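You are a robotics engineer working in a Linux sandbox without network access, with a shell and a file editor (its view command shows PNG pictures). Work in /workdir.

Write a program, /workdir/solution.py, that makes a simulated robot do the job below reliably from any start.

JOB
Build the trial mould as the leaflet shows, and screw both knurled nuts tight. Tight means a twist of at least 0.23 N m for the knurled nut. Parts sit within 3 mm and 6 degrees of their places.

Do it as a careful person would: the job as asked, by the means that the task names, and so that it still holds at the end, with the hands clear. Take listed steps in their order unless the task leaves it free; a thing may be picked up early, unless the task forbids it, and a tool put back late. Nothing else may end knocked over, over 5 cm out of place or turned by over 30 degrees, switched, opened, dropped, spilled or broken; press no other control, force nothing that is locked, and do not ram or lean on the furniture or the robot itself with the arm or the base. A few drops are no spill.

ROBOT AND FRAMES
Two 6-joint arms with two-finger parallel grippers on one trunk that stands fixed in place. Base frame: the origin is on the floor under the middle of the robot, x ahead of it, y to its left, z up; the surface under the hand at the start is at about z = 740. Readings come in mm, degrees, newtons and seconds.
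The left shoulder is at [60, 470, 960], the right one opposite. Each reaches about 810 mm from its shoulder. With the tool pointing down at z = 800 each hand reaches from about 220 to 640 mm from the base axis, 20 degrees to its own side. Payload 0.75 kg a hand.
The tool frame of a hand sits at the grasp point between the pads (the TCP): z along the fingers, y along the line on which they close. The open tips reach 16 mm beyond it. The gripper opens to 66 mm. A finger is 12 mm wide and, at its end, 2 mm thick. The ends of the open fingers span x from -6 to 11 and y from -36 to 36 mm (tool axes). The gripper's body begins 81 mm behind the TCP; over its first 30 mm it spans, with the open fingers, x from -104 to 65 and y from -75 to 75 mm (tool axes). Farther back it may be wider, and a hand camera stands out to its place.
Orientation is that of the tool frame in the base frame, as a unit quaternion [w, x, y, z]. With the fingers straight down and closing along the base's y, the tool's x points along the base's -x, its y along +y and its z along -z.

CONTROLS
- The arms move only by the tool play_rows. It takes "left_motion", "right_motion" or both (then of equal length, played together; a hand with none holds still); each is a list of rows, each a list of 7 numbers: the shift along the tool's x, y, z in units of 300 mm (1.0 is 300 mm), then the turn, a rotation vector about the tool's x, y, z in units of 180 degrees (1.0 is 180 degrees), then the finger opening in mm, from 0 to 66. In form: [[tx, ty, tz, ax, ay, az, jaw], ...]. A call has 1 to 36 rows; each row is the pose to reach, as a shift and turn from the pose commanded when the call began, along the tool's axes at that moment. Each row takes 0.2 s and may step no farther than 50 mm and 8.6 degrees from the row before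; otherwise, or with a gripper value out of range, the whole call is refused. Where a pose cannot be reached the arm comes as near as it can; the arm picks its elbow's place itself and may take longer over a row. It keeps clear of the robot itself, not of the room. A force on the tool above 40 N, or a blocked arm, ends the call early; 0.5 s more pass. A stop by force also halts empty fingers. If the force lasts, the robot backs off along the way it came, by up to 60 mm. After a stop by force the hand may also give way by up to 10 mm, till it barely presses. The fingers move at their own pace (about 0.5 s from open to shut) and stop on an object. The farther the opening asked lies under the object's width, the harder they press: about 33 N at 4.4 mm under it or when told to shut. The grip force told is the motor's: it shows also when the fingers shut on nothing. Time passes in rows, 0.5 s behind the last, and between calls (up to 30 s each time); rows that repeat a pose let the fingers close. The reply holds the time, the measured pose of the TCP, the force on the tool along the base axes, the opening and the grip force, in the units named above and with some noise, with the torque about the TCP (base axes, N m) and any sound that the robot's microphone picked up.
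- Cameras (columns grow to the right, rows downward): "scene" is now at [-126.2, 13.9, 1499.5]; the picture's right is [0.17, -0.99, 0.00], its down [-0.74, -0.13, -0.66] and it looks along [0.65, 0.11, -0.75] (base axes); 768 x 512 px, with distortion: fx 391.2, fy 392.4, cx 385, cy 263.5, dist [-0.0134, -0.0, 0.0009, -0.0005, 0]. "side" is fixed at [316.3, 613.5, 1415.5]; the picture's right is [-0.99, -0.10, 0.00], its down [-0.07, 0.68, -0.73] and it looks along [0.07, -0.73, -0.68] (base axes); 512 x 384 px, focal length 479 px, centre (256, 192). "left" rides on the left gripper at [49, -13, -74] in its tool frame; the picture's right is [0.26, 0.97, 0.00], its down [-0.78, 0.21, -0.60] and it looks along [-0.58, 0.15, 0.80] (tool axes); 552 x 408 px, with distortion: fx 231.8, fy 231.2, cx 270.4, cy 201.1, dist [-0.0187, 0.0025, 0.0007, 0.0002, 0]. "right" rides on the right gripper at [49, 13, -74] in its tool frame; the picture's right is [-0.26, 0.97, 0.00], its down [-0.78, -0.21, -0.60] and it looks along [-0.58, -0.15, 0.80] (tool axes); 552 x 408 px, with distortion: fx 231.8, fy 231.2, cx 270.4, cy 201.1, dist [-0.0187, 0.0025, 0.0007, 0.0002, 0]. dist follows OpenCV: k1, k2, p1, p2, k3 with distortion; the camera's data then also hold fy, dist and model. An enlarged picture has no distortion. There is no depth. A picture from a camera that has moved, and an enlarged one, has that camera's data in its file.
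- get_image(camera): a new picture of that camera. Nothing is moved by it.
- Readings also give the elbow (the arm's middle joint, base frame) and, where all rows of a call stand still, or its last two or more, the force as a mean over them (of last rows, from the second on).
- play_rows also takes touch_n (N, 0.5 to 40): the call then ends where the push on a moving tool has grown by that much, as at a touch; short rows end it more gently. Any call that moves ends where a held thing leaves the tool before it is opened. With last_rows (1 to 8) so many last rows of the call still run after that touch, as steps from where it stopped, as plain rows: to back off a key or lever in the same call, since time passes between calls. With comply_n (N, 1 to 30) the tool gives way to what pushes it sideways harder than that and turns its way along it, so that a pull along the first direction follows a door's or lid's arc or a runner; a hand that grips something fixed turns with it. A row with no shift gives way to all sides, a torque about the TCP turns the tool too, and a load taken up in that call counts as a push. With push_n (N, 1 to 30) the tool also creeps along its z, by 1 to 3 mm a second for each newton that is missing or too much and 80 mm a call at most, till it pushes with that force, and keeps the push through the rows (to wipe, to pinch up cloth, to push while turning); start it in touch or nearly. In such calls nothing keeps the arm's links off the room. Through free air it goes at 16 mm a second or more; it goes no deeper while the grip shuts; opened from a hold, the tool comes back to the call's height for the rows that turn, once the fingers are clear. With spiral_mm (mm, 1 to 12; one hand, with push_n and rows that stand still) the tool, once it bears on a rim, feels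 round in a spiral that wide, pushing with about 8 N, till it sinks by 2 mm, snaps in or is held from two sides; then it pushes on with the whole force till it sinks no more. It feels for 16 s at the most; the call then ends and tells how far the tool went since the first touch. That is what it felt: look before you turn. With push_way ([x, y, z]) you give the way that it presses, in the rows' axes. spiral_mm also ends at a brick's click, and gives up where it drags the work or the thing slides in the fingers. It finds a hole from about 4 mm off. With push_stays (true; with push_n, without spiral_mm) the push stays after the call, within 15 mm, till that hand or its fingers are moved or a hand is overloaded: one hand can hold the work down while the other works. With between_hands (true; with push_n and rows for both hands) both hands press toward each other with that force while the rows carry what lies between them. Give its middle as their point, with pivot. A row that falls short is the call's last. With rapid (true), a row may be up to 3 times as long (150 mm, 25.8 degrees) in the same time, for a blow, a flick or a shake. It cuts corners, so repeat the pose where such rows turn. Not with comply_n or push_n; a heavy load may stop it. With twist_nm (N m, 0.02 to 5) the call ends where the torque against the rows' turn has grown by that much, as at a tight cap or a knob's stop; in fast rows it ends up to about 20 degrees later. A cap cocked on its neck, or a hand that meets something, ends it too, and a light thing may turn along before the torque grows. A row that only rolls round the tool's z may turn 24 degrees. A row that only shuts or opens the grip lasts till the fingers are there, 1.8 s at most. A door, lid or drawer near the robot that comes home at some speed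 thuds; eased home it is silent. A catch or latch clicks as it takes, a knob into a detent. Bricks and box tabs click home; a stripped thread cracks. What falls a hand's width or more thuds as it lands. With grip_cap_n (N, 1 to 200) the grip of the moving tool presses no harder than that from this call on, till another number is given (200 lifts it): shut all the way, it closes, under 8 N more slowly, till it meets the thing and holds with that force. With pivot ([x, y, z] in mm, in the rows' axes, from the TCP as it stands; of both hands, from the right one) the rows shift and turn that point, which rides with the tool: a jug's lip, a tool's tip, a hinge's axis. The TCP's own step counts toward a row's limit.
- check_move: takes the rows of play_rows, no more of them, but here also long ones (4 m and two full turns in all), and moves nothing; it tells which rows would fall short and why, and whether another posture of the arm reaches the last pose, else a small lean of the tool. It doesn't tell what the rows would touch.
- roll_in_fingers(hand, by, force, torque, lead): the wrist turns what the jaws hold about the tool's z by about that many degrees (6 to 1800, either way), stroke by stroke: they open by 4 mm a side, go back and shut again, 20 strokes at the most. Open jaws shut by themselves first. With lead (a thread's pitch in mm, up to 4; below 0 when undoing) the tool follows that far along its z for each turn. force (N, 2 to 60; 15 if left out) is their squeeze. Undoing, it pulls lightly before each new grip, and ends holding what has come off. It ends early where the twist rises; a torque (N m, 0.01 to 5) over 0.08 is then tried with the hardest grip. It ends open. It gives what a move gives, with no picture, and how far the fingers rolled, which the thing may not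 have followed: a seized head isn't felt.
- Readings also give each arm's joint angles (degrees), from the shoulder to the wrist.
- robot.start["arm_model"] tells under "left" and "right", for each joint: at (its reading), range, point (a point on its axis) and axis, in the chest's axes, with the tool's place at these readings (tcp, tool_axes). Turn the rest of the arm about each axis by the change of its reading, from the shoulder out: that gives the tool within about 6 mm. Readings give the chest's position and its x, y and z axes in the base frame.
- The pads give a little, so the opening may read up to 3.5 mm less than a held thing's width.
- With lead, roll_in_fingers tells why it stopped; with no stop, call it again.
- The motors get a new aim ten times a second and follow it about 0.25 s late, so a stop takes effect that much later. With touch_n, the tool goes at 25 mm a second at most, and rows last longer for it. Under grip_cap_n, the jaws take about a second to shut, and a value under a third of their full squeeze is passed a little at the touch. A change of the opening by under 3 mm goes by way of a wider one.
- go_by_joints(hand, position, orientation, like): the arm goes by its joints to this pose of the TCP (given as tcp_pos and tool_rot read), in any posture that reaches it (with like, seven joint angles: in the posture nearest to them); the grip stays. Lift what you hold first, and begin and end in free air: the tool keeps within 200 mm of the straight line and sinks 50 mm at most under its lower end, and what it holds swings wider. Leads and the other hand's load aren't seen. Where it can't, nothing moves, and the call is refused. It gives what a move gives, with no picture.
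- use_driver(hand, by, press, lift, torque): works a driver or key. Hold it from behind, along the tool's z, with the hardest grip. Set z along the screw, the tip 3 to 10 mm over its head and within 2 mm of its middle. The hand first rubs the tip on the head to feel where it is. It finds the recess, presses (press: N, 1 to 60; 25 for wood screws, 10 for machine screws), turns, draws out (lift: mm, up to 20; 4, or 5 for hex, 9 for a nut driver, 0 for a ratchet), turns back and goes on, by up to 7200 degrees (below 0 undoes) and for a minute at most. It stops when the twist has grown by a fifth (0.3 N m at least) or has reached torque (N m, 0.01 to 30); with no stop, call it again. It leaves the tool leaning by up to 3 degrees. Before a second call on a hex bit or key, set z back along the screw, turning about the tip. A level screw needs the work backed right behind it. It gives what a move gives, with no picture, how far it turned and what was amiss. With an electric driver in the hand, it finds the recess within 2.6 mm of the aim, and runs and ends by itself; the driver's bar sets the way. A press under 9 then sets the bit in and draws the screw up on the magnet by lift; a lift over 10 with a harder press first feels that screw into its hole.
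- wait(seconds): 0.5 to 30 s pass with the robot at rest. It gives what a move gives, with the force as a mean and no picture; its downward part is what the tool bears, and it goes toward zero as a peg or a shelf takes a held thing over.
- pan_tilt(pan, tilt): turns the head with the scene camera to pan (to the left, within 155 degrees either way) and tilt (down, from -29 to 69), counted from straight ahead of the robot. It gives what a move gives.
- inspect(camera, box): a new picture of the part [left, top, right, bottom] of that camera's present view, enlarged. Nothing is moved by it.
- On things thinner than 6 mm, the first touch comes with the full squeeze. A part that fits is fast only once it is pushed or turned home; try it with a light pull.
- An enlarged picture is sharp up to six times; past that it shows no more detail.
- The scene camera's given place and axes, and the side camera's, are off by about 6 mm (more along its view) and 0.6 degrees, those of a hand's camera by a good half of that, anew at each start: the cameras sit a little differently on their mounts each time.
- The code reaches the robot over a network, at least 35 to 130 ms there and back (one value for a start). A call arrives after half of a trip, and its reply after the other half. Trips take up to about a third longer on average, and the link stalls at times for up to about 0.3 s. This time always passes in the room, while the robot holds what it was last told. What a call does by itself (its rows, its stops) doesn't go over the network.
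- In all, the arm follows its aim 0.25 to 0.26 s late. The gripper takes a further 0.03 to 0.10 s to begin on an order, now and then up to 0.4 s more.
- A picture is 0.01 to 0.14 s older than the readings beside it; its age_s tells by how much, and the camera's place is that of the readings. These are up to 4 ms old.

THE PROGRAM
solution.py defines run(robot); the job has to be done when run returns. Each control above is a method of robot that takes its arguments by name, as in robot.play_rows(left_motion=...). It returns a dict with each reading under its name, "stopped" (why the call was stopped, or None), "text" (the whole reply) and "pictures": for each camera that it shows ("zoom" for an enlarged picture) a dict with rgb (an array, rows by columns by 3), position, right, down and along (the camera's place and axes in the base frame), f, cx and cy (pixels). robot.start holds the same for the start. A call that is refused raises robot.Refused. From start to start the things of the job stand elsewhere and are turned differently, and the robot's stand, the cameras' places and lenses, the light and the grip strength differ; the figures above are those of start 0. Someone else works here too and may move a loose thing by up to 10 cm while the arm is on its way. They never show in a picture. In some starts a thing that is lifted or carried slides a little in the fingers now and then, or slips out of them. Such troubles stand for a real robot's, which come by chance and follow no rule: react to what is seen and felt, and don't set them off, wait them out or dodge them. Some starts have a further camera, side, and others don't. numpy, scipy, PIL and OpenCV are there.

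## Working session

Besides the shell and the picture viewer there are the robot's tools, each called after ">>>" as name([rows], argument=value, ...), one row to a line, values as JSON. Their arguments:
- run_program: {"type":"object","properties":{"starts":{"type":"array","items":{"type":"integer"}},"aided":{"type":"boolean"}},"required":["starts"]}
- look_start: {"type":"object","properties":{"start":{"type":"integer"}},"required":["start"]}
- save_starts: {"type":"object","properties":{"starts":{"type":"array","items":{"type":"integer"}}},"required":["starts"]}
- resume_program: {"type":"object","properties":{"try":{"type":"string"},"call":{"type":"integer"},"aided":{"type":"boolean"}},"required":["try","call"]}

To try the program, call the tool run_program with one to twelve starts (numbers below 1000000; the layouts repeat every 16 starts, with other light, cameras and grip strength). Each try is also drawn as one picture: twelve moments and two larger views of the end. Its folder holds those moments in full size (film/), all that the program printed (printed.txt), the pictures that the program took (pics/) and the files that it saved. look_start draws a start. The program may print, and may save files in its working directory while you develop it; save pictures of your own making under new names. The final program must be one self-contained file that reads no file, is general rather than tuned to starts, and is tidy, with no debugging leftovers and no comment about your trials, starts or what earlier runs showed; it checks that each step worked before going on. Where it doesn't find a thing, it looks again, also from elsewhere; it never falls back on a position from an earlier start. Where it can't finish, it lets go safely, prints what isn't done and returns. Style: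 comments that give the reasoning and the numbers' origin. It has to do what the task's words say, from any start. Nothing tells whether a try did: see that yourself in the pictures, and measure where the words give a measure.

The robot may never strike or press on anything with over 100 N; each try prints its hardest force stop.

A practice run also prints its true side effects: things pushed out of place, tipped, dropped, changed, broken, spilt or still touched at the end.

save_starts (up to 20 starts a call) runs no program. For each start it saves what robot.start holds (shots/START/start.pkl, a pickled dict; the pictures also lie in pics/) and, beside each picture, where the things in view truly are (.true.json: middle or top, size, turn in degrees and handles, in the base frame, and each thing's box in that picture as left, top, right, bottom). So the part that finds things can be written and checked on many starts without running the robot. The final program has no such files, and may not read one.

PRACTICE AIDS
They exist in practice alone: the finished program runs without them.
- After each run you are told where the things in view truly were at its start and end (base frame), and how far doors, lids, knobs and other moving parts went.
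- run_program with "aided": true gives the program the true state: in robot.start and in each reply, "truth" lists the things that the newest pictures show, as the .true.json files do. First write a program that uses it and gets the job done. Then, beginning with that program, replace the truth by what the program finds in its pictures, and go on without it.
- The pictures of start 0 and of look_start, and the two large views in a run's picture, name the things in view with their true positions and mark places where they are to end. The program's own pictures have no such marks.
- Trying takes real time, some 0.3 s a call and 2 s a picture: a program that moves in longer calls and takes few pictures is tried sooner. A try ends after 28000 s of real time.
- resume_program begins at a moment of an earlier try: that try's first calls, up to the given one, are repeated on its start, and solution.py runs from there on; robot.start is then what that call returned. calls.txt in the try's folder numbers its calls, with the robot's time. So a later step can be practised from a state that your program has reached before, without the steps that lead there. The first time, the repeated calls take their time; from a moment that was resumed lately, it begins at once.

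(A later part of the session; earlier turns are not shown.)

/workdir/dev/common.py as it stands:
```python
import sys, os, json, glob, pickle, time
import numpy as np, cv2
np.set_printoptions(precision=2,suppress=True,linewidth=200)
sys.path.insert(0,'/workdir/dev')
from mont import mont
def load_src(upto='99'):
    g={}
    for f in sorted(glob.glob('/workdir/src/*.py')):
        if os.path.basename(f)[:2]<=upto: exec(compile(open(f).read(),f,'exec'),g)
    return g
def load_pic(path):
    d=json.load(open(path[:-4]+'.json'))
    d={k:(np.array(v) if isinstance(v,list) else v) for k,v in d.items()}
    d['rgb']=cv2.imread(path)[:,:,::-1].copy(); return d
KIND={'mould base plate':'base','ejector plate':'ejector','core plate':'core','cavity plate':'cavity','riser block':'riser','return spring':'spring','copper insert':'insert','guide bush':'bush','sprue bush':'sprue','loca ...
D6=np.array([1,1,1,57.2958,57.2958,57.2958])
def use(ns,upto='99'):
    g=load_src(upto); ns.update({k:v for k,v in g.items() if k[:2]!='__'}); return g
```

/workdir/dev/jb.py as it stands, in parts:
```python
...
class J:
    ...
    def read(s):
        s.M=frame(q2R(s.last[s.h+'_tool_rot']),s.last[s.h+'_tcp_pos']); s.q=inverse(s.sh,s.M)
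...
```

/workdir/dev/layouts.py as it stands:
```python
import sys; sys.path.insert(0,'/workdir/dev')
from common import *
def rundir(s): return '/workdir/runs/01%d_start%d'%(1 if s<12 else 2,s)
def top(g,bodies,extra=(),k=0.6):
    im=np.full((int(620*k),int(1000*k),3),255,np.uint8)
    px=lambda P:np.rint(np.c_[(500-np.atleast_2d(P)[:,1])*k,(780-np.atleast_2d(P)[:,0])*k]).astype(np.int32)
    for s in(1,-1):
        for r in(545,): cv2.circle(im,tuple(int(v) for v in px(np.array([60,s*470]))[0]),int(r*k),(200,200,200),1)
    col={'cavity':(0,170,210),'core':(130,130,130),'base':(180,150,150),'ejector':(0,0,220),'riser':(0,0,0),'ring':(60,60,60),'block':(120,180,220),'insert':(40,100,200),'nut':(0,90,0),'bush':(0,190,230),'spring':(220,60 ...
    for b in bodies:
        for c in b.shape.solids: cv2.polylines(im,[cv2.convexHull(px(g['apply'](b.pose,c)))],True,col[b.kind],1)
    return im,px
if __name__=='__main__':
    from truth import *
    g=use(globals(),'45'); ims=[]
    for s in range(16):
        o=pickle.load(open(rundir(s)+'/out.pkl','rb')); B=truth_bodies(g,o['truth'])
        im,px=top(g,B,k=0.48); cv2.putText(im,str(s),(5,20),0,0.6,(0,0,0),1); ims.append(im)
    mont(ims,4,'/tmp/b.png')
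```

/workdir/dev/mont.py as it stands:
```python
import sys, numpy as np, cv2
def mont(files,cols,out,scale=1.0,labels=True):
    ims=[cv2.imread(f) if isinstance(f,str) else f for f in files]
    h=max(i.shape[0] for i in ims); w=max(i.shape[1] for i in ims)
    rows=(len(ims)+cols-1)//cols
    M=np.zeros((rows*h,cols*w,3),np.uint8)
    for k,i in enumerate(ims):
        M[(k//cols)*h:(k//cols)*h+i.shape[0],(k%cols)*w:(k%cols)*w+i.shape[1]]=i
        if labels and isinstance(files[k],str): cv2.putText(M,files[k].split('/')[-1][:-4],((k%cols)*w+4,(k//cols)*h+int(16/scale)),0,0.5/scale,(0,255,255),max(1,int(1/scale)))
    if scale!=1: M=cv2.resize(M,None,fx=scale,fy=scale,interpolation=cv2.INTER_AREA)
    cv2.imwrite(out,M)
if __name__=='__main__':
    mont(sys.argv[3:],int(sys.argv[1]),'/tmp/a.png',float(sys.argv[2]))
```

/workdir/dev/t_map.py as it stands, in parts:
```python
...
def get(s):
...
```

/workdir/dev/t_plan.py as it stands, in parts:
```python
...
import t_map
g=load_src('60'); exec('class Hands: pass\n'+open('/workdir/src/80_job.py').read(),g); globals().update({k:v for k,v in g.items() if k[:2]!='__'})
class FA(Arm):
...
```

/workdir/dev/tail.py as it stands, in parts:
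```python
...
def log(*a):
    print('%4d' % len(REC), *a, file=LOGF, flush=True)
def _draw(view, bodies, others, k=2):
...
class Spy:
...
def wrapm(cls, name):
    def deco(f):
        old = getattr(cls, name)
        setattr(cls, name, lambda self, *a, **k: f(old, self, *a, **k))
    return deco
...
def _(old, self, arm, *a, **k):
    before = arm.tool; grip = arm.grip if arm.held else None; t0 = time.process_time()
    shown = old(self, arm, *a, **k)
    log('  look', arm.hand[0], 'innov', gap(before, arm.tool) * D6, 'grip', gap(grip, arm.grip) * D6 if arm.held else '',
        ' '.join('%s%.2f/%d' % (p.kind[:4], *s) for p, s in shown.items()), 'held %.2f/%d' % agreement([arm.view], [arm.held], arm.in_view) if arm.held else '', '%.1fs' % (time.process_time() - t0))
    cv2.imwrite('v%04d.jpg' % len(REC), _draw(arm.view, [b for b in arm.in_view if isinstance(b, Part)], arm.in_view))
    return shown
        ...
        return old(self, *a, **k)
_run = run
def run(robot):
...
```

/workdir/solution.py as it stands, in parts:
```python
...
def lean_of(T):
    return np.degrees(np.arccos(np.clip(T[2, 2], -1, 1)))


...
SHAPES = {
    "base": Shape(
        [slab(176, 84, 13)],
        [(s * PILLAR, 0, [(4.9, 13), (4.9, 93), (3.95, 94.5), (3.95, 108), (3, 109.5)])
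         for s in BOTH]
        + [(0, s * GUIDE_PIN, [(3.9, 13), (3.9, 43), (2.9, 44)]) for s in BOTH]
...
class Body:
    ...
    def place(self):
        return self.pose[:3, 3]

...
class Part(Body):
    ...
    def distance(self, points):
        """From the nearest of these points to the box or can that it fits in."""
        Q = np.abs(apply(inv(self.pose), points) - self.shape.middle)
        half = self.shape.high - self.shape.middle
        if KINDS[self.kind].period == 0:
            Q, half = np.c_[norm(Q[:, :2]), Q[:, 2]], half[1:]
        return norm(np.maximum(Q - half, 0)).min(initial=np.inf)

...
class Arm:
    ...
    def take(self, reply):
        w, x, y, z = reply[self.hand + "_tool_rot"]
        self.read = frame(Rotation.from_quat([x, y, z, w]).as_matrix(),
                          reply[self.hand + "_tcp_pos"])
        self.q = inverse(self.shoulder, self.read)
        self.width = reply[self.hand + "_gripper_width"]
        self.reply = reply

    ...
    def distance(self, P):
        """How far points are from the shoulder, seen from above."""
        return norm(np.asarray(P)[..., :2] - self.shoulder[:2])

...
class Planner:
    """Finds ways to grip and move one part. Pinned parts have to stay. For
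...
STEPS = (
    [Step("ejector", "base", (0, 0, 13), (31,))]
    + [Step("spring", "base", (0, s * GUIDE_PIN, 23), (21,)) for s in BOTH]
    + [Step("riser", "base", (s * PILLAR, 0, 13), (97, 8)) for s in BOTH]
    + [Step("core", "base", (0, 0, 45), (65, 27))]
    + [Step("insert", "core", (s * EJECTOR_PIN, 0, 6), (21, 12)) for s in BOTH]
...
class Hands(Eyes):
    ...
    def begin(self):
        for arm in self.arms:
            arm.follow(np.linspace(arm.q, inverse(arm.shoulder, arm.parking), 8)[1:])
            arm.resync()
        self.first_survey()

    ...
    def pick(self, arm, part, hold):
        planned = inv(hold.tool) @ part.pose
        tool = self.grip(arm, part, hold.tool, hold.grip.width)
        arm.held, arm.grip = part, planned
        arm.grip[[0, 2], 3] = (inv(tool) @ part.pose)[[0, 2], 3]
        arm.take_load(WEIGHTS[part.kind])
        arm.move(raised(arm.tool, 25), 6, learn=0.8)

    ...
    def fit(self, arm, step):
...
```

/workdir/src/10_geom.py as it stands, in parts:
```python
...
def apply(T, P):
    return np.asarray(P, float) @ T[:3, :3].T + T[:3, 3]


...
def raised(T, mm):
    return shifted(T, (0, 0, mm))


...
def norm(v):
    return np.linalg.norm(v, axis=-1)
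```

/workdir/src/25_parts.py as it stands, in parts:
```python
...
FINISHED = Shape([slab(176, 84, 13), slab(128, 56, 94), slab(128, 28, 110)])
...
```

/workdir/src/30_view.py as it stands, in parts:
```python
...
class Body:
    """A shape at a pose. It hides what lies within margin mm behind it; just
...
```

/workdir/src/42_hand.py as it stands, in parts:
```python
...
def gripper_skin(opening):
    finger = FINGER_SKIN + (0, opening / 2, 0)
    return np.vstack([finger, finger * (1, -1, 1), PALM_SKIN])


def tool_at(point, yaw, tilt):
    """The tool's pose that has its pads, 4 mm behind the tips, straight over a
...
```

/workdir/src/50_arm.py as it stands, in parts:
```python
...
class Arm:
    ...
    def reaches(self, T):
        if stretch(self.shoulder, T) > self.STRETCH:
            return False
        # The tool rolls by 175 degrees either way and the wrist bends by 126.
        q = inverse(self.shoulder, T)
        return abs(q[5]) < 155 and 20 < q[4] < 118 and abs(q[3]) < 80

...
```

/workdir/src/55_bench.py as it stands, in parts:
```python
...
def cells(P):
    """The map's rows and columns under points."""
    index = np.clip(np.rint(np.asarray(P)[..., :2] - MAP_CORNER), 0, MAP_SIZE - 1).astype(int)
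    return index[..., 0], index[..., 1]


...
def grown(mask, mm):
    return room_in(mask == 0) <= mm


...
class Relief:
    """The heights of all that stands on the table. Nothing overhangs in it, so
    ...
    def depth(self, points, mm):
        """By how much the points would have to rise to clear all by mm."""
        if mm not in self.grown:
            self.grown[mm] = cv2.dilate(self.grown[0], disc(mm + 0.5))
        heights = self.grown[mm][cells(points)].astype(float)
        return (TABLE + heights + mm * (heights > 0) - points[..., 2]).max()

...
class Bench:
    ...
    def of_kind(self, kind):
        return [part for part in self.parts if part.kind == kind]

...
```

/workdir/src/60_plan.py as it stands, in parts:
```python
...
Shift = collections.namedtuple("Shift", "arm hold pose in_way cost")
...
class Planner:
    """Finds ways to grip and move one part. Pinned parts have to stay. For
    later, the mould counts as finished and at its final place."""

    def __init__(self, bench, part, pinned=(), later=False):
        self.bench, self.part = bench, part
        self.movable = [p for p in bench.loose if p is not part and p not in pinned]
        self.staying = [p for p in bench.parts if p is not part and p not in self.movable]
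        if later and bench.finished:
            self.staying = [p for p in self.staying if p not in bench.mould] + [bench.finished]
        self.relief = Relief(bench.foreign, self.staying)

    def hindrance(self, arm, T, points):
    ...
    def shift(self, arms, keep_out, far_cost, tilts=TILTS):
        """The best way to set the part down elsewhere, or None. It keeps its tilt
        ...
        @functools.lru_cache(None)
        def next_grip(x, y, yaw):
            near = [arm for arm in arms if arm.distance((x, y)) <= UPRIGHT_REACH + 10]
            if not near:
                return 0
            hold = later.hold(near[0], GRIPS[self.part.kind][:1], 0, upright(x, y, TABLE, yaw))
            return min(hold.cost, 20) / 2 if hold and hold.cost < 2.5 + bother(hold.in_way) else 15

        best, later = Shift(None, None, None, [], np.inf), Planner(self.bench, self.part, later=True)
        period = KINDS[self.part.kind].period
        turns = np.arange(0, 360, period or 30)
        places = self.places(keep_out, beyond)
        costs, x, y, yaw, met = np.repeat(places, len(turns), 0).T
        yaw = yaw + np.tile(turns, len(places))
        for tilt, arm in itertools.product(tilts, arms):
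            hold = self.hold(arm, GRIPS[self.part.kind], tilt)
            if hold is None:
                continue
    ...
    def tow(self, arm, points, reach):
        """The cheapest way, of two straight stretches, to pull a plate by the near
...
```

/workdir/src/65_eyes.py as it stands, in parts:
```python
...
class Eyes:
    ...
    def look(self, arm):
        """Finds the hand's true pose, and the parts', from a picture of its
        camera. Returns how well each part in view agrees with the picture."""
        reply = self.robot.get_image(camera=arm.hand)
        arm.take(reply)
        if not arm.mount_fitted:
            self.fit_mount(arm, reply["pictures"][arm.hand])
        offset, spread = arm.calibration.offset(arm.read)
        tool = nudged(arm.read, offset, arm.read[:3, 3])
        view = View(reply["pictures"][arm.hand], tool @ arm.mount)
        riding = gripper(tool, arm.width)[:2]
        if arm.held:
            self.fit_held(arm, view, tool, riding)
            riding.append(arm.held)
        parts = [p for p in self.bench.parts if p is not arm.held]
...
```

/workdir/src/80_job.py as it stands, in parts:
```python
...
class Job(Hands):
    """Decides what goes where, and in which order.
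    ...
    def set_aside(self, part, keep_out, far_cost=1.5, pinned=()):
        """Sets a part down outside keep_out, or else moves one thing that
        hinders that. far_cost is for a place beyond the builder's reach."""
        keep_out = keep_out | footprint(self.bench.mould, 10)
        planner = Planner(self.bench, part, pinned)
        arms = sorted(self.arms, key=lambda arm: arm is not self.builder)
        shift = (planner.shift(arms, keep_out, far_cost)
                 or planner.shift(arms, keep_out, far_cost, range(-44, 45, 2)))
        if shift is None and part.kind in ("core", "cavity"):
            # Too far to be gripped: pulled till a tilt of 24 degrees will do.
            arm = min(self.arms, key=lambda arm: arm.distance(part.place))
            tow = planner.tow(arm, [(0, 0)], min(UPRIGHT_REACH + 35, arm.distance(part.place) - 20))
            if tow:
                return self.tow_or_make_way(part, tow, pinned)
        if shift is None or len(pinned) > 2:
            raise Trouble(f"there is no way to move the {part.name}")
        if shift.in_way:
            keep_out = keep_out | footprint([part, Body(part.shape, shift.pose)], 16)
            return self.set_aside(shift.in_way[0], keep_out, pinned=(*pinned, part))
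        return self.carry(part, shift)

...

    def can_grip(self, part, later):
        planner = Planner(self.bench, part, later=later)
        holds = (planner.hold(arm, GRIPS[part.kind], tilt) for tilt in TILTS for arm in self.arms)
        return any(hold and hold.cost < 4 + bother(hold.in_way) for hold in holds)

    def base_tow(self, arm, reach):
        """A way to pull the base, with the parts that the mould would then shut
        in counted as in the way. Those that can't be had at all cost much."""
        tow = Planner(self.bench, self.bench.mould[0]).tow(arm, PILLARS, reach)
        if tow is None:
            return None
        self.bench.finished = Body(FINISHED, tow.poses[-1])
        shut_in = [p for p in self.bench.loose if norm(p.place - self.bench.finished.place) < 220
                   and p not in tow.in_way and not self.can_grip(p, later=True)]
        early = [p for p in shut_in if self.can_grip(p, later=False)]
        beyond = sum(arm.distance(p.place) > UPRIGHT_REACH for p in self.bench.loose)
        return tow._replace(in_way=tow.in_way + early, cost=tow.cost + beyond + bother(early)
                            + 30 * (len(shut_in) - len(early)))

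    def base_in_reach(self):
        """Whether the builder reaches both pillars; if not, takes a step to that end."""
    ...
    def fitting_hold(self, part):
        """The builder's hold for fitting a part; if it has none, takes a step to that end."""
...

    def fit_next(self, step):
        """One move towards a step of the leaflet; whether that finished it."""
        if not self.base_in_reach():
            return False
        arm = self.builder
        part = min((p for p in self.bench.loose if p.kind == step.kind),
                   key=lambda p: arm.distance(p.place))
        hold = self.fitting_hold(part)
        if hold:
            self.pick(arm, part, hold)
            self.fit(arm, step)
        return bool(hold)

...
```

>>> run_program(starts=[0,10,14], aided=true)

```text
start 0: the program ran to its end; ended at 31 s after 11 calls; force stops 0; side effects: none; picture: runs/013_start0/film.png
truly, at the start (base frame, mm): mould base plate middle [492.0, -22.0, 796.0], turned -83.0 degrees; ejector plate middle [336.0, -62.0, 770.0], turned -94.0 degrees; core plate middle [432.0, 164.0, 749.0], turned -100.0 degrees; cavity plate middle [526.0, 196.0, 750.0], turned 91.0 degrees; riser block middle [296.0, 122.0, 756.0], turned -120.0 degrees; return spring middle [455.0, -141.0, 750.0], turned -136.0 degrees; copper insert middle [291.0, -178.0, 750.0], turned -56.0 degrees; guide bush middle [511.0, -315.0, 753.0], turned -64.0 degrees; riser block middle [285.0, 49.0, 756.0], turned 113.0 degrees; return spring middle [388.0, 7.0, 750.0], turned -142.0 degrees; copper insert middle [368.0, -142.0, 750.0], turned -51.0 degrees; guide bush middle [445.0, -219.0, 753.0], turned 61.0 degrees; sprue bush middle [513.0, -168.0, 755.0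], turned -57.0 degrees; locating ring middle [348.0, -275.0, 745.0], turned -61.0 degrees; knurled nut middle [269.0, -41.0, 748.0], turned 1.0 degrees; knurled nut middle [498.0, -255.0, 748.0], turned 140.0 degrees
truly, at the end (base frame, mm): mould base plate middle [492.0, -22.0, 796.0], turned -83.0 degrees; ejector plate middle [336.0, -62.0, 770.0], turned -94.0 degrees; core plate middle [432.0, 164.0, 749.0], turned -100.0 degrees; cavity plate middle [526.0, 196.0, 750.0], turned 91.0 degrees; riser block middle [296.0, 122.0, 756.0], turned -120.0 degrees; return spring middle [455.0, -141.0, 750.0], turned -136.0 degrees; copper insert middle [291.0, -178.0, 750.0], turned -56.0 degrees; guide bush middle [511.0, -315.0, 753.0], turned -64.0 degrees; riser block middle [285.0, 49.0, 756.0], turned 113.0 degrees; return spring middle [388.0, 7.0, 750.0], turned -142.0 degrees; copper insert middle [368.0, -142.0, 750.0], turned -51.0 degrees; guide bush middle [445.0, -219.0, 753.0], turned 61.0 degrees; sprue bush middle [513.0, -168.0, 755.0], turned -57.0 degrees; locating ring middle [348.0, -275.0, 745.0], turned -61.0 degrees; knurled nut middle [269.0, -41.0, 748.0], turned 1.0 degrees; knurled nut middle [498.0, -255.0, 748.0], turned 140.0 degrees
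elf, *a, **k))
                                             ~^^^^^^^^^^^^^^^^^^^^
  File "solution.py", line 1851, in _
    shown = old(self, arm, *a, **k)
  File "solution.py", line 1463, in look
    arm.take(reply)
    ~~~~~~~~^^^^^^^
  File "solution.py", line 931, in take
    w, x, y, z = reply[self.hand + "_tool_rot"]
                 ~~~~~^^^^^^^^^^^^^^^^^^^^^^^^^
KeyError: 'right_tool_rot'

{'play_rows': 4, 'go_by_joints': 2, 'pan_tilt': 1, 'get_image': 2, 'inspect': 2} cpu 13

start 10: the program ran to its end; ended at 10 s after 8 calls; force stops 0; side effects: none; picture: runs/013_start10/film.png
truly, at the start (base frame, mm): mould base plate middle [500.0, -11.0, 796.0], turned -89.0 degrees; ejector plate middle [322.0, 188.0, 770.0], turned 4.0 degrees; core plate middle [413.0, 165.0, 749.0], turned -93.0 degrees; cavity plate middle [551.0, 167.0, 750.0], turned -92.0 degrees; riser block middle [330.0, 106.0, 756.0], turned 155.0 degrees; return spring middle [415.0, -116.0, 750.0], turned 60.0 degrees; copper insert middle [537.0, -161.0, 750.0], turned 138.0 degrees; guide bush middle [274.0, -107.0, 753.0], turned -140.0 degrees; riser block middle [302.0, 38.0, 756.0], turned 76.0 degrees; return spring middle [321.0, -7.0, 750.0], turned -34.0 degrees; copper insert middle [330.0, -160.0, 750.0], turned -11.0 degrees; guide bush middle [651.0, -279.0, 753.0], turned -62.0 degrees; sprue bush middle [407.0, 42.0, 755.0], turned -26.0 degrees; locating ring middle [299.0, -235.0, 745.0], turned 147.0 degrees; knurled nut middle [470.0, -318.0, 748.0], turned 53.0 degrees; knurled nut middle [373.0, -293.0, 748.0], turned 97.0 degrees
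truly, at the end (base frame, mm): mould base plate middle [500.0, -11.0, 796.0], turned -89.0 degrees; ejector plate middle [322.0, 188.0, 770.0], turned 4.0 degrees; core plate middle [413.0, 165.0, 749.0], turned -93.0 degrees; cavity plate middle [551.0, 167.0, 750.0], turned -92.0 degrees; riser block middle [330.0, 106.0, 756.0], turned 155.0 degrees; return spring middle [415.0, -116.0, 750.0], turned 60.0 degrees; copper insert middle [537.0, -161.0, 750.0], turned 138.0 degrees; guide bush middle [274.0, -107.0, 753.0], turned -140.0 degrees; riser block middle [302.0, 38.0, 756.0], turned 76.0 degrees; return spring middle [321.0, -7.0, 750.0], turned -34.0 degrees; copper insert middle [330.0, -160.0, 750.0], turned -11.0 degrees; guide bush middle [651.0, -279.0, 753.0], turned -62.0 degrees; sprue bush middle [407.0, 42.0, 755.0], turned -26.0 degrees; locating ring middle [299.0, -235.0, 745.0], turned 147.0 degrees; knurled nut middle [470.0, -318.0, 748.0], turned 53.0 degrees; knurled nut middle [373.0, -293.0, 748.0], turned 97.0 degrees
^^^^^^^^^^^^^^^^^^^^^^^^^^^^^^^
  File "solution.py", line 1732, in set_aside
    return self.set_aside(shift.in_way[0], keep_out, pinned=(*pinned, part))
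           ~~~~~~~~~~~~~~^^^^^^^^^^^^^^^^^^^^^^^^^^^^^^^^^^^^^^^^^^^^^^^^^^^
  File "solution.py", line 1729, in set_aside
    raise Trouble(f"there is no way to move the {part.name}")
<run_path>.Trouble: there is no way to move the riser block

{'play_rows': 2, 'go_by_joints': 2, 'pan_tilt': 1, 'get_image': 1, 'inspect': 2} cpu 28

start 14: the program ran to its end; ended at 36 s after 11 calls; force stops 0; side effects: none; picture: runs/013_start14/film.png
truly, at the start (base frame, mm): mould base plate middle [533.0, -90.0, 796.0], turned -86.0 degrees; ejector plate middle [375.0, 142.0, 770.0], turned -152.0 degrees; core plate middle [493.0, 90.0, 749.0], turned -91.0 degrees; cavity plate middle [586.0, 106.0, 750.0], turned -76.0 degrees; riser block middle [390.0, 66.0, 756.0], turned 74.0 degrees; return spring middle [306.0, -302.0, 750.0], turned 24.0 degrees; copper insert middle [333.0, -6.0, 750.0], turned -83.0 degrees; guide bush middle [598.0, -265.0, 753.0], turned -141.0 degrees; riser block middle [353.0, -92.0, 756.0], turned -161.0 degrees; return spring middle [465.0, -327.0, 750.0], turned 169.0 degrees; copper insert middle [377.0, -281.0, 750.0], turned 180.0 degrees; guide bush middle [364.0, -211.0, 753.0], turned 18.0 degrees; sprue bush middle [430.0, -251.0, 755.0], turned 114.0 degrees; locating ring middle [434.0, -37.0, 745.0], turned -149.0 degrees; knurled nut middle [380.0, -157.0, 748.0], turned 156.0 degrees; knurled nut middle [614.0, -135.0, 748.0], turned -23.0 degrees
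truly, at the end (base frame, mm): mould base plate middle [533.0, -90.0, 796.0], turned -86.0 degrees; ejector plate middle [375.0, 142.0, 770.0], turned -152.0 degrees; core plate middle [493.0, 90.0, 749.0], turned -91.0 degrees; cavity plate middle [586.0, 106.0, 750.0], turned -76.0 degrees; riser block middle [390.0, 66.0, 756.0], turned 74.0 degrees; return spring middle [306.0, -302.0, 750.0], turned 24.0 degrees; copper insert middle [333.0, -6.0, 750.0], turned -83.0 degrees; guide bush middle [598.0, -265.0, 753.0], turned -141.0 degrees; riser block middle [353.0, -92.0, 756.0], turned -161.0 degrees; return spring middle [465.0, -327.0, 750.0], turned 169.0 degrees; copper insert middle [377.0, -281.0, 750.0], turned 180.0 degrees; guide bush middle [364.0, -211.0, 753.0], turned 18.0 degrees; sprue bush middle [430.0, -251.0, 755.0], turned 114.0 degrees; locating ring middle [434.0, -37.0, 745.0], turned -149.0 degrees; knurled nut middle [380.0, -157.0, 748.0], turned 156.0 degrees; knurled nut middle [614.0, -135.0, 748.0], turned -23.0 degrees
elf, *a, **k))
                                             ~^^^^^^^^^^^^^^^^^^^^
  File "solution.py", line 1851, in _
    shown = old(self, arm, *a, **k)
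  File "solution.py", line 1463, in look
    arm.take(reply)
    ~~~~~~~~^^^^^^^
  File "solution.py", line 931, in take
    w, x, y, z = reply[self.hand + "_tool_rot"]
                 ~~~~~^^^^^^^^^^^^^^^^^^^^^^^^^
KeyError: 'right_tool_rot'

{'play_rows': 4, 'go_by_joints': 2, 'pan_tilt': 1, 'get_image': 2, 'inspect': 2} cpu 18
```

```bash
cd /workdir; python - <<'E'
s=open('src/65_eyes.py').read()
s=s.replace('''        reply = self.robot.get_image(camera=arm.hand)
        arm.take(reply)
''','''        picture = self.robot.get_image(camera=arm.hand)["pictures"][arm.hand]
''').replace('reply["pictures"][arm.hand]','picture')
open('src/65_eyes.py','w').write(s)
s=open('src/80_job.py').read()
s=s[:s.index("    def fit_next")]+'''    def advance(self):
        """Makes one move towards the leaflet's next step."""
        if not self.base_in_reach():
            return
        arm, step = self.builder, STEPS[len(self.bench.mould) - 1]
        part = min((p for p in self.bench.loose if p.kind == step.kind),
                   key=lambda p: arm.distance(p.place))
        hold = self.fitting_hold(part)
        if hold:
            self.pick(arm, part, hold)
            self.fit(arm, step)

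    def build(self):
        self.begin()
        for _ in range(80):
            if len(self.bench.mould) > len(STEPS):
                break
            self.advance()


def run(robot):
    Job(robot).build()
'''
open('src/80_job.py','w').write(s)
s=open('dev/tail.py').read()
s=s[:s.index("_run = run")]+'''import io, base64, zlib
def _save(job, f):
    names = {id(v): k for k, v in globals().items() if isinstance(v, (type, Shape)) and getattr(v, '__module__', '') == Job.__module__}
    names.update({id(v): 'SHAPES["%s"]' % k for k, v in SHAPES.items()})
    class P(pickle.Pickler):
        def persistent_id(self, o):
            return 'SPY[0]' if isinstance(o, Spy) else 'None' if isinstance(o, (View, Trace)) else names.get(id(o))
    b = io.BytesIO(); P(b).dump(job); open(f, 'wb').write(zlib.compress(b.getvalue(), 1))
def _load(data):
    class U(pickle.Unpickler):
        def persistent_load(self, k): return eval(k)
    return U(io.BytesIO(zlib.decompress(data))).load()
SPY = [None]; STATE = None; OFFSET = 0
@wrapm(Job, 'advance')
def _(old, self):
    _save(self, 's%04d.z' % (len(REC) + OFFSET)); return old(self)
_run = run
def run(robot):
    SPY[0] = Spy(robot)
    try:
        if STATE:
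            job = _load(base64.b64decode(STATE)); job.begin = lambda: job.__dict__.pop('begin'); job.build()
        else:
            _run(SPY[0])
    except Exception:
        log(traceback.format_exc()); print(traceback.format_exc()[-200:])
    print(sum(COUNT.values()), 'calls', COUNT['get_image'] + COUNT['inspect'], 'pics cpu %.0f' % time.process_time())
    pickle.dump((robot.start, REC, STATE, OFFSET), open('rec.pkl', 'wb'))
'''
s=s.replace("print('%4d' % len(REC),","print('%4d' % (len(REC) + OFFSET),").replace("'v%04d.jpg' % len(REC)","'v%04d.jpg' % (len(REC) + OFFSET)")
open('dev/tail.py','w').write(s)
E
cat > dev/mk.py <<'E'
# mk.py [run state]  -> builds solution.py with instrumentation, optionally resuming from a saved state
import sys,glob,base64,ast
s=''.join(open(f).read() for f in sorted(glob.glob('/workdir/src/*.py')))+'\n\n'+open('/workdir/dev/tail.py').read()
if len(sys.argv)>2:
    n=int(sys.argv[2]); s+='\nSTATE=%r; OFFSET=%d\n'%(base64.b64encode(open('/workdir/runs/%s/s%04d.z'%(sys.argv[1],n),'rb').read()),n)
ast.parse(s); open('/workdir/solution.py','w').write(s)
E
cat > dev/replay.py <<'E'
# replay.py run [state]: runs the present sources on a run's recorded replies, in /tmp/rp
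import sys,os,pickle,glob,base64
def setup(run,state=None,out='/tmp/rp'):
    os.makedirs(out,exist_ok=True); os.chdir(out)
    for f in glob.glob('v*.jpg'): os.remove(f)
    g={'__name__':'sol'}
    for f in sorted(glob.glob('/workdir/src/*.py'))+['/workdir/dev/tail.py']: exec(compile(open(f).read(),f,'exec'),g)
    start,rec,*more=pickle.load(open('/workdir/runs/%s/rec.pkl'%run,'rb')); st,off=more or (None,0)
    if state is not None: rec=rec[state-off:]; off=state; st=base64.b64encode(open('/workdir/runs/%s/s%04d.z'%(run,state),'rb').read())
    g['STATE'],g['OFFSET']=st,off
    class R:
        class Refused(Exception): pass
        def __getattr__(s,name):
            def call(**k):
                if not rec or rec[0][0]!=name: raise RuntimeError('replay ends: wanted %s, have %s'%(name,rec[0][0] if rec else None))
                r=rec.pop(0)[2]
                if isinstance(r,str): raise s.Refused(r)
                return r
            return call
    r=R(); r.start=start; return g,r
def job(run,state):
    g,r=setup(run,state); g['SPY'][0]=g['Spy'](r); return g,g['_load'](base64.b64decode(g['STATE']))
if __name__=='__main__':
    g,r=setup(sys.argv[1],int(sys.argv[2]) if len(sys.argv)>2 else None); g['run'](r)
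E
cat > /tmp/d.py <<'E'
import sys; sys.path.insert(0,'/workdir/dev')
from replay import *
g,r=setup('013_start10'); globals().update({k:v for k,v in g.items() if k[:2]!='__'})
o=Planner.shift
def sh(s,*a):
    x=o(s,*a); print(s.part.kind,s.part.place.round(),x and (x.arm.hand,x.pose[:2,3],round(180-lean_of(x.hold.tool)),x.cost,[p.kind for p in x.in_way],[p.kind for p in x.hold.in_way])); return x
Planner.shift=sh
o2=Job.base_tow
def bt(s,a,r):
    x=o2(s,a,r); print(a.hand,r,x and (x.cost,[p.kind for p in x.in_way],len(x.poses))); return x
Job.base_tow=bt
run(r)
E
python /tmp/d.py; wc -l src/*
```

```text
left 542 (np.float64(25.10131486210458), ['core', 'sprue', 'cavity'], 24)
left 518 (np.float64(24.488177782175953), ['core', 'ejector', 'sprue'], 24)
left 493 (np.float64(27.89856277491522), ['core', 'ejector', 'riser', 'sprue'], 27)
right 542 (np.float64(43.53026473968106), ['insert'], 22)
right 518 (np.float64(44.485995184442004), ['spring'], 25)
right 493 (np.float64(46.945799693631535), ['insert', 'nut'], 30)
core [402. 170. 740.] ('left', array([310., -60.]), 12, np.float64(12.530386385569354), ['ejector', 'spring'], ['ejector'])
ejector [312. 193. 740.] ('left', array([290., 140.]), 12, np.float64(6.726908149488859), ['riser'], [])
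riser [319. 111. 740.] ('left', array([360.,  30.]), 0, np.float64(1.7949245248093915), [], [])
^^^^^^^^^^^^^^^^^^^^^^^^^^^^^
  File "/workdir/src/80_job.py", line 32, in set_aside
    raise Trouble(f"there is no way to move the {part.name}")
sol.Trouble: there is no way to move the riser block

8 calls 3 pics cpu 35
   12 src/00_head.py
   78 src/10_geom.py
   97 src/20_shape.py
   79 src/25_parts.py
  292 src/30_view.py
  161 src/35_find.py
   48 src/40_kin.py
  122 src/42_hand.py
  162 src/50_arm.py
  128 src/55_bench.py
  210 src/60_plan.py
  110 src/65_eyes.py
  197 src/70_hands.py
  112 src/80_job.py
 1808 total
```

```bash
cd /workdir; python - <<'E'
s=open('src/60_plan.py').read()
s=s.replace('''Pinned parts have to stay. For
    later, the mould counts as finished and at its final place."""

    def __init__(self, bench, part, pinned=(), later=False):''','''Pinned parts have to stay, and
    the bodies given as mould stand in for the mould as it is now."""

    def __init__(self, bench, part, pinned=(), mould=None):''')
s=s.replace('''        if later and bench.finished:
            self.staying = [p for p in self.staying if p not in bench.mould] + [bench.finished]
''','''        if mould is not None:
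            self.staying = [p for p in self.staying if p not in bench.mould] + mould
''')
s=s.replace('''        best, later = Shift(None, None, None, [], np.inf), Planner(self.bench, self.part, later=True)
''','''        later = Planner(self.bench, self.part, mould=[self.bench.finished])
        best = Shift(None, None, None, [], np.inf)
''')
open('src/60_plan.py','w').write(s)
s=open('src/80_job.py').read()
s=s.replace("def can_grip(self, part, later):\n        planner = Planner(self.bench, part, later=later)","def can_grip(self, part, mould):\n        planner = Planner(self.bench, part, mould=mould)")
s=s.replace('''        self.bench.finished = Body(FINISHED, tow.poses[-1])
        shut_in = [p for p in self.bench.loose if norm(p.place - self.bench.finished.place) < 220
                   and p not in tow.in_way and not self.can_grip(p, later=True)]
        early = [p for p in shut_in if self.can_grip(p, later=False)]
''','''        finished = Body(FINISHED, tow.poses[-1])
        shut_in = [p for p in self.bench.loose
                   if norm(p.place - finished.place) < 220 and p not in tow.in_way
                   and not self.can_grip(p, [finished]) and self.can_grip(p, [])]
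        early = [p for p in shut_in if self.can_grip(p, self.bench.mould)]
''')
s=s.replace("if shift is None or len(pinned) > 2:","if shift is None or shift.in_way and len(pinned) > 3:")
open('src/80_job.py','w').write(s)
E
cat > /tmp/d2.py <<'E'
import sys; sys.path.insert(0,'/workdir/dev')
from common import *
import t_map
g=use(globals(),'60')
class FA(Arm):
    def __init__(s,side): s.shoulder=np.array([60,470.*side,960]); s.hand='LR'[side<0]; s.side=side
b,v=t_map.get(10); p=max(b.of_kind('bush'),key=lambda p:p.place[0]); a=FA(-1); R=Relief(b.foreign,[]); o=[]
for h in (17.5,20):
  for tilt in range(-44,45,2):
    for yaw in range(0,360,10):
        T=tool_at(p.place+(0,0,h),yaw,tilt)
        if a.reaches(T):
            P=apply(T,gripper_skin(34)); H=R.grown[0]; d=R.depth(P,1.5); hh=R.grown[1.5][cells(P)]; i=(740.+hh-P[:,2]).argmax()
            o.append((round(d,1),h,tilt,yaw,P[i].round(),gripper_skin(34)[i].round(),hh[i],a.reaches(raised(T,40))))
for x in sorted(o,key=lambda x:x[0])[:12]: print(x)
E
python /tmp/d2.py; python dev/mk.py
```

```text
(np.float64(0.7), 20, 18, 240, array([ 540., -375.,  832.]), array([-108.,  -36.,  -93.]), np.uint8(91), np.True_)
(np.float64(2.3), 20, 18, 230, array([ 610., -355.,  850.]), array([-49.,  29., -93.]), np.uint8(111), np.True_)
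(np.float64(2.6), 20, 18, 250, array([ 610., -357.,  848.]), array([-56.,  -0., -93.]), np.uint8(109), np.True_)
(np.float64(2.8), 20, -30, 10, array([ 588., -355.,  832.]), array([ 27., -71., -77.]), np.uint8(93), np.True_)
(np.float64(2.9), 20, 16, 240, array([ 653., -231.,  860.]), array([ 70., -11., -66.]), np.uint8(121), np.True_)
(np.float64(3.2), 17.5, 18, 240, array([ 540., -375.,  829.]), array([-108.,  -36.,  -93.]), np.uint8(91), np.True_)
(np.float64(3.3), 20, 38, 180, array([ 629., -235.,  805.]), array([ 17., -39., -25.]), np.uint8(67), np.True_)
(np.float64(4.6), 20, -28, 10, array([ 590., -355.,  834.]), array([ 27., -71., -77.]), np.uint8(97), np.True_)
(np.float64(4.8), 17.5, 18, 230, array([ 610., -355.,  848.]), array([-49.,  29., -93.]), np.uint8(111), np.True_)
(np.float64(4.9), 20, -32, 10, array([ 592., -355.,  834.]), array([ 19., -71., -77.]), np.uint8(97), np.True_)
(np.float64(5.0), 20, 36, 180, array([ 630., -235.,  805.]), array([ 17., -39., -25.]), np.uint8(69), np.True_)
(np.float64(5.1), 17.5, 18, 250, array([ 610., -357.,  845.]), array([-56.,  -0., -93.]), np.uint8(109), np.True_)
```

>>> run_program(starts=[0,14], aided=true)

```text
start 0: the program ran to its end; ended at 139 s after 77 calls; force stops 0; side effects: none; picture: runs/014_start0/film.png
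truly, at the start (base frame, mm): mould base plate middle [492.0, -22.0, 796.0], turned -83.0 degrees; ejector plate middle [336.0, -62.0, 770.0], turned -94.0 degrees; core plate middle [432.0, 164.0, 749.0], turned -100.0 degrees; cavity plate middle [526.0, 196.0, 750.0], turned 91.0 degrees; riser block middle [296.0, 122.0, 756.0], turned -120.0 degrees; return spring middle [455.0, -141.0, 750.0], turned -136.0 degrees; copper insert middle [291.0, -178.0, 750.0], turned -56.0 degrees; guide bush middle [511.0, -315.0, 753.0], turned -64.0 degrees; riser block middle [285.0, 49.0, 756.0], turned 113.0 degrees; return spring middle [388.0, 7.0, 750.0], turned -142.0 degrees; copper insert middle [368.0, -142.0, 750.0], turned -51.0 degrees; guide bush middle [445.0, -219.0, 753.0], turned 61.0 degrees; sprue bush middle [513.0, -168.0, 755.0], turned -57.0 degrees; locating ring middle [348.0, -275.0, 745.0], turned -61.0 degrees; knurled nut middle [269.0, -41.0, 748.0], turned 1.0 degrees; knurled nut middle [498.0, -255.0, 748.0], turned 140.0 degrees
truly, at the end (base frame, mm): mould base plate middle [441.0, -155.0, 796.0], turned -104.0 degrees; ejector plate middle [338.0, -8.0, 770.0], turned -87.0 degrees; core plate middle [432.0, 164.0, 749.0], turned -100.0 degrees; cavity plate middle [526.0, 196.0, 750.0], turned 91.0 degrees; riser block middle [296.0, 122.0, 756.0], turned -120.0 degrees; return spring middle [332.0, -183.0, 750.0], turned -167.0 degrees; copper insert middle [291.0, -178.0, 750.0], turned -56.0 degrees; guide bush middle [511.0, -315.0, 753.0], turned -64.0 degrees; riser block middle [285.0, 49.0, 756.0], turned 113.0 degrees; return spring middle [388.0, 7.0, 750.0], turned -142.0 degrees; copper insert middle [368.0,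 -142.0, 750.0], turned -51.0 degrees; guide bush middle [449.0, -308.0, 753.0], turned 31.0 degrees; sprue bush middle [413.0, -284.0, 755.0], turned -28.0 degrees; locating ring middle [348.0, -275.0, 745.0], turned -61.0 degrees; knurled nut middle [269.0, -41.0, 748.0], turned 1.0 degrees; knurled nut middle [498.0, -255.0, 748.0], turned 140.0 degrees
, T)
    ~~~~~~~~~~~~~~~^^^^^^^^^^^^^^
  File "solution.py", line 1564, in hover_over
    raise Trouble(f"the {part.name} isn't where it was")
<run_path>.Trouble: the ejector plate isn't where it was

77 calls 10 pics cpu 24

start 14: the program ran to its end; ended at 58 s after 21 calls; force stops 0; side effects: tm nut1 is still touched; picture: runs/014_start14/film.png
truly, at the start (base frame, mm): mould base plate middle [533.0, -90.0, 796.0], turned -86.0 degrees; ejector plate middle [375.0, 142.0, 770.0], turned -152.0 degrees; core plate middle [493.0, 90.0, 749.0], turned -91.0 degrees; cavity plate middle [586.0, 106.0, 750.0], turned -76.0 degrees; riser block middle [390.0, 66.0, 756.0], turned 74.0 degrees; return spring middle [306.0, -302.0, 750.0], turned 24.0 degrees; copper insert middle [333.0, -6.0, 750.0], turned -83.0 degrees; guide bush middle [598.0, -265.0, 753.0], turned -141.0 degrees; riser block middle [353.0, -92.0, 756.0], turned -161.0 degrees; return spring middle [465.0, -327.0, 750.0], turned 169.0 degrees; copper insert middle [377.0, -281.0, 750.0], turned 180.0 degrees; guide bush middle [364.0, -211.0, 753.0], turned 18.0 degrees; sprue bush middle [430.0, -251.0, 755.0], turned 114.0 degrees; locating ring middle [434.0, -37.0, 745.0], turned -149.0 degrees; knurled nut middle [380.0, -157.0, 748.0], turned 156.0 degrees; knurled nut middle [614.0, -135.0, 748.0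], turned -23.0 degrees
truly, at the end (base frame, mm): mould base plate middle [533.0, -90.0, 796.0], turned -86.0 degrees; ejector plate middle [375.0, 142.0, 770.0], turned -152.0 degrees; core plate middle [493.0, 90.0, 749.0], turned -91.0 degrees; cavity plate middle [586.0, 106.0, 750.0], turned -76.0 degrees; riser block middle [390.0, 66.0, 756.0], turned 74.0 degrees; return spring middle [306.0, -302.0, 750.0], turned 24.0 degrees; copper insert middle [333.0, -6.0, 750.0], turned -83.0 degrees; guide bush middle [598.0, -265.0, 753.0], turned -141.0 degrees; riser block middle [353.0, -92.0, 756.0], turned -161.0 degrees; return spring middle [465.0, -327.0, 750.0], turned 169.0 degrees; copper insert middle [377.0, -281.0, 750.0], turned 180.0 degrees; guide bush middle [364.0, -211.0, 753.0], turned 18.0 degrees; sprue bush middle [430.0, -251.0, 755.0], turned 114.0 degrees; locating ring middle [434.0, -37.0, 745.0], turned -149.0 degrees; knurled nut middle [380.0, -157.0, 748.0], turned 156.0 degrees; knurled nut middle [611.0, -125.0, 748.0], turned -15.0 degrees
d.grip.width)
  File "solution.py", line 1583, in grip
    raise Trouble(f"the fingers shut to {arm.width:.0f} mm on the {part.name}")
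<run_path>.Trouble: the fingers shut to 16 mm on the knurled nut

21 calls 5 pics cpu 19
```

```bash
cd /workdir; ls; ls src dev runs | head -120; wc -l src/*.py
```

```text
dev
pics
runs
shots
solution.py
src
start0
dev:
build.py
common.py
dims.py
draw.py
exp_base.py
fingers.py
jb.py
layouts.py
mk.py
mont.py
old_joints.py
plot.py
replay.py
t1.py
t_cal.py
t_find.py
t_gp.py
t_map.py
t_plan.py
tail.py
truth.py

runs:
002_start0
003_start0
004_start0
005_start0
006_start0
007_start0
008_start0
009_start0
010_start1
010_start5
010_start6
011_start0
011_start1
011_start10
011_start11
011_start2
011_start3
011_start4
011_start5
011_start6
011_start7
011_start8
011_start9
012_start12
012_start13
012_start14
012_start15
013_start0
013_start10
013_start14
014_start0
014_start14

src:
00_head.py
10_geom.py
20_shape.py
25_parts.py
30_view.py
35_find.py
40_kin.py
42_hand.py
50_arm.py
55_bench.py
60_plan.py
65_eyes.py
70_hands.py
80_job.py
   12 src/00_head.py
   78 src/10_geom.py
   97 src/20_shape.py
   79 src/25_parts.py
  292 src/30_view.py
  161 src/35_find.py
   48 src/40_kin.py
  122 src/42_hand.py
  162 src/50_arm.py
  128 src/55_bench.py
  211 src/60_plan.py
  110 src/65_eyes.py
  197 src/70_hands.py
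  113 src/80_job.py
 1810 total
```

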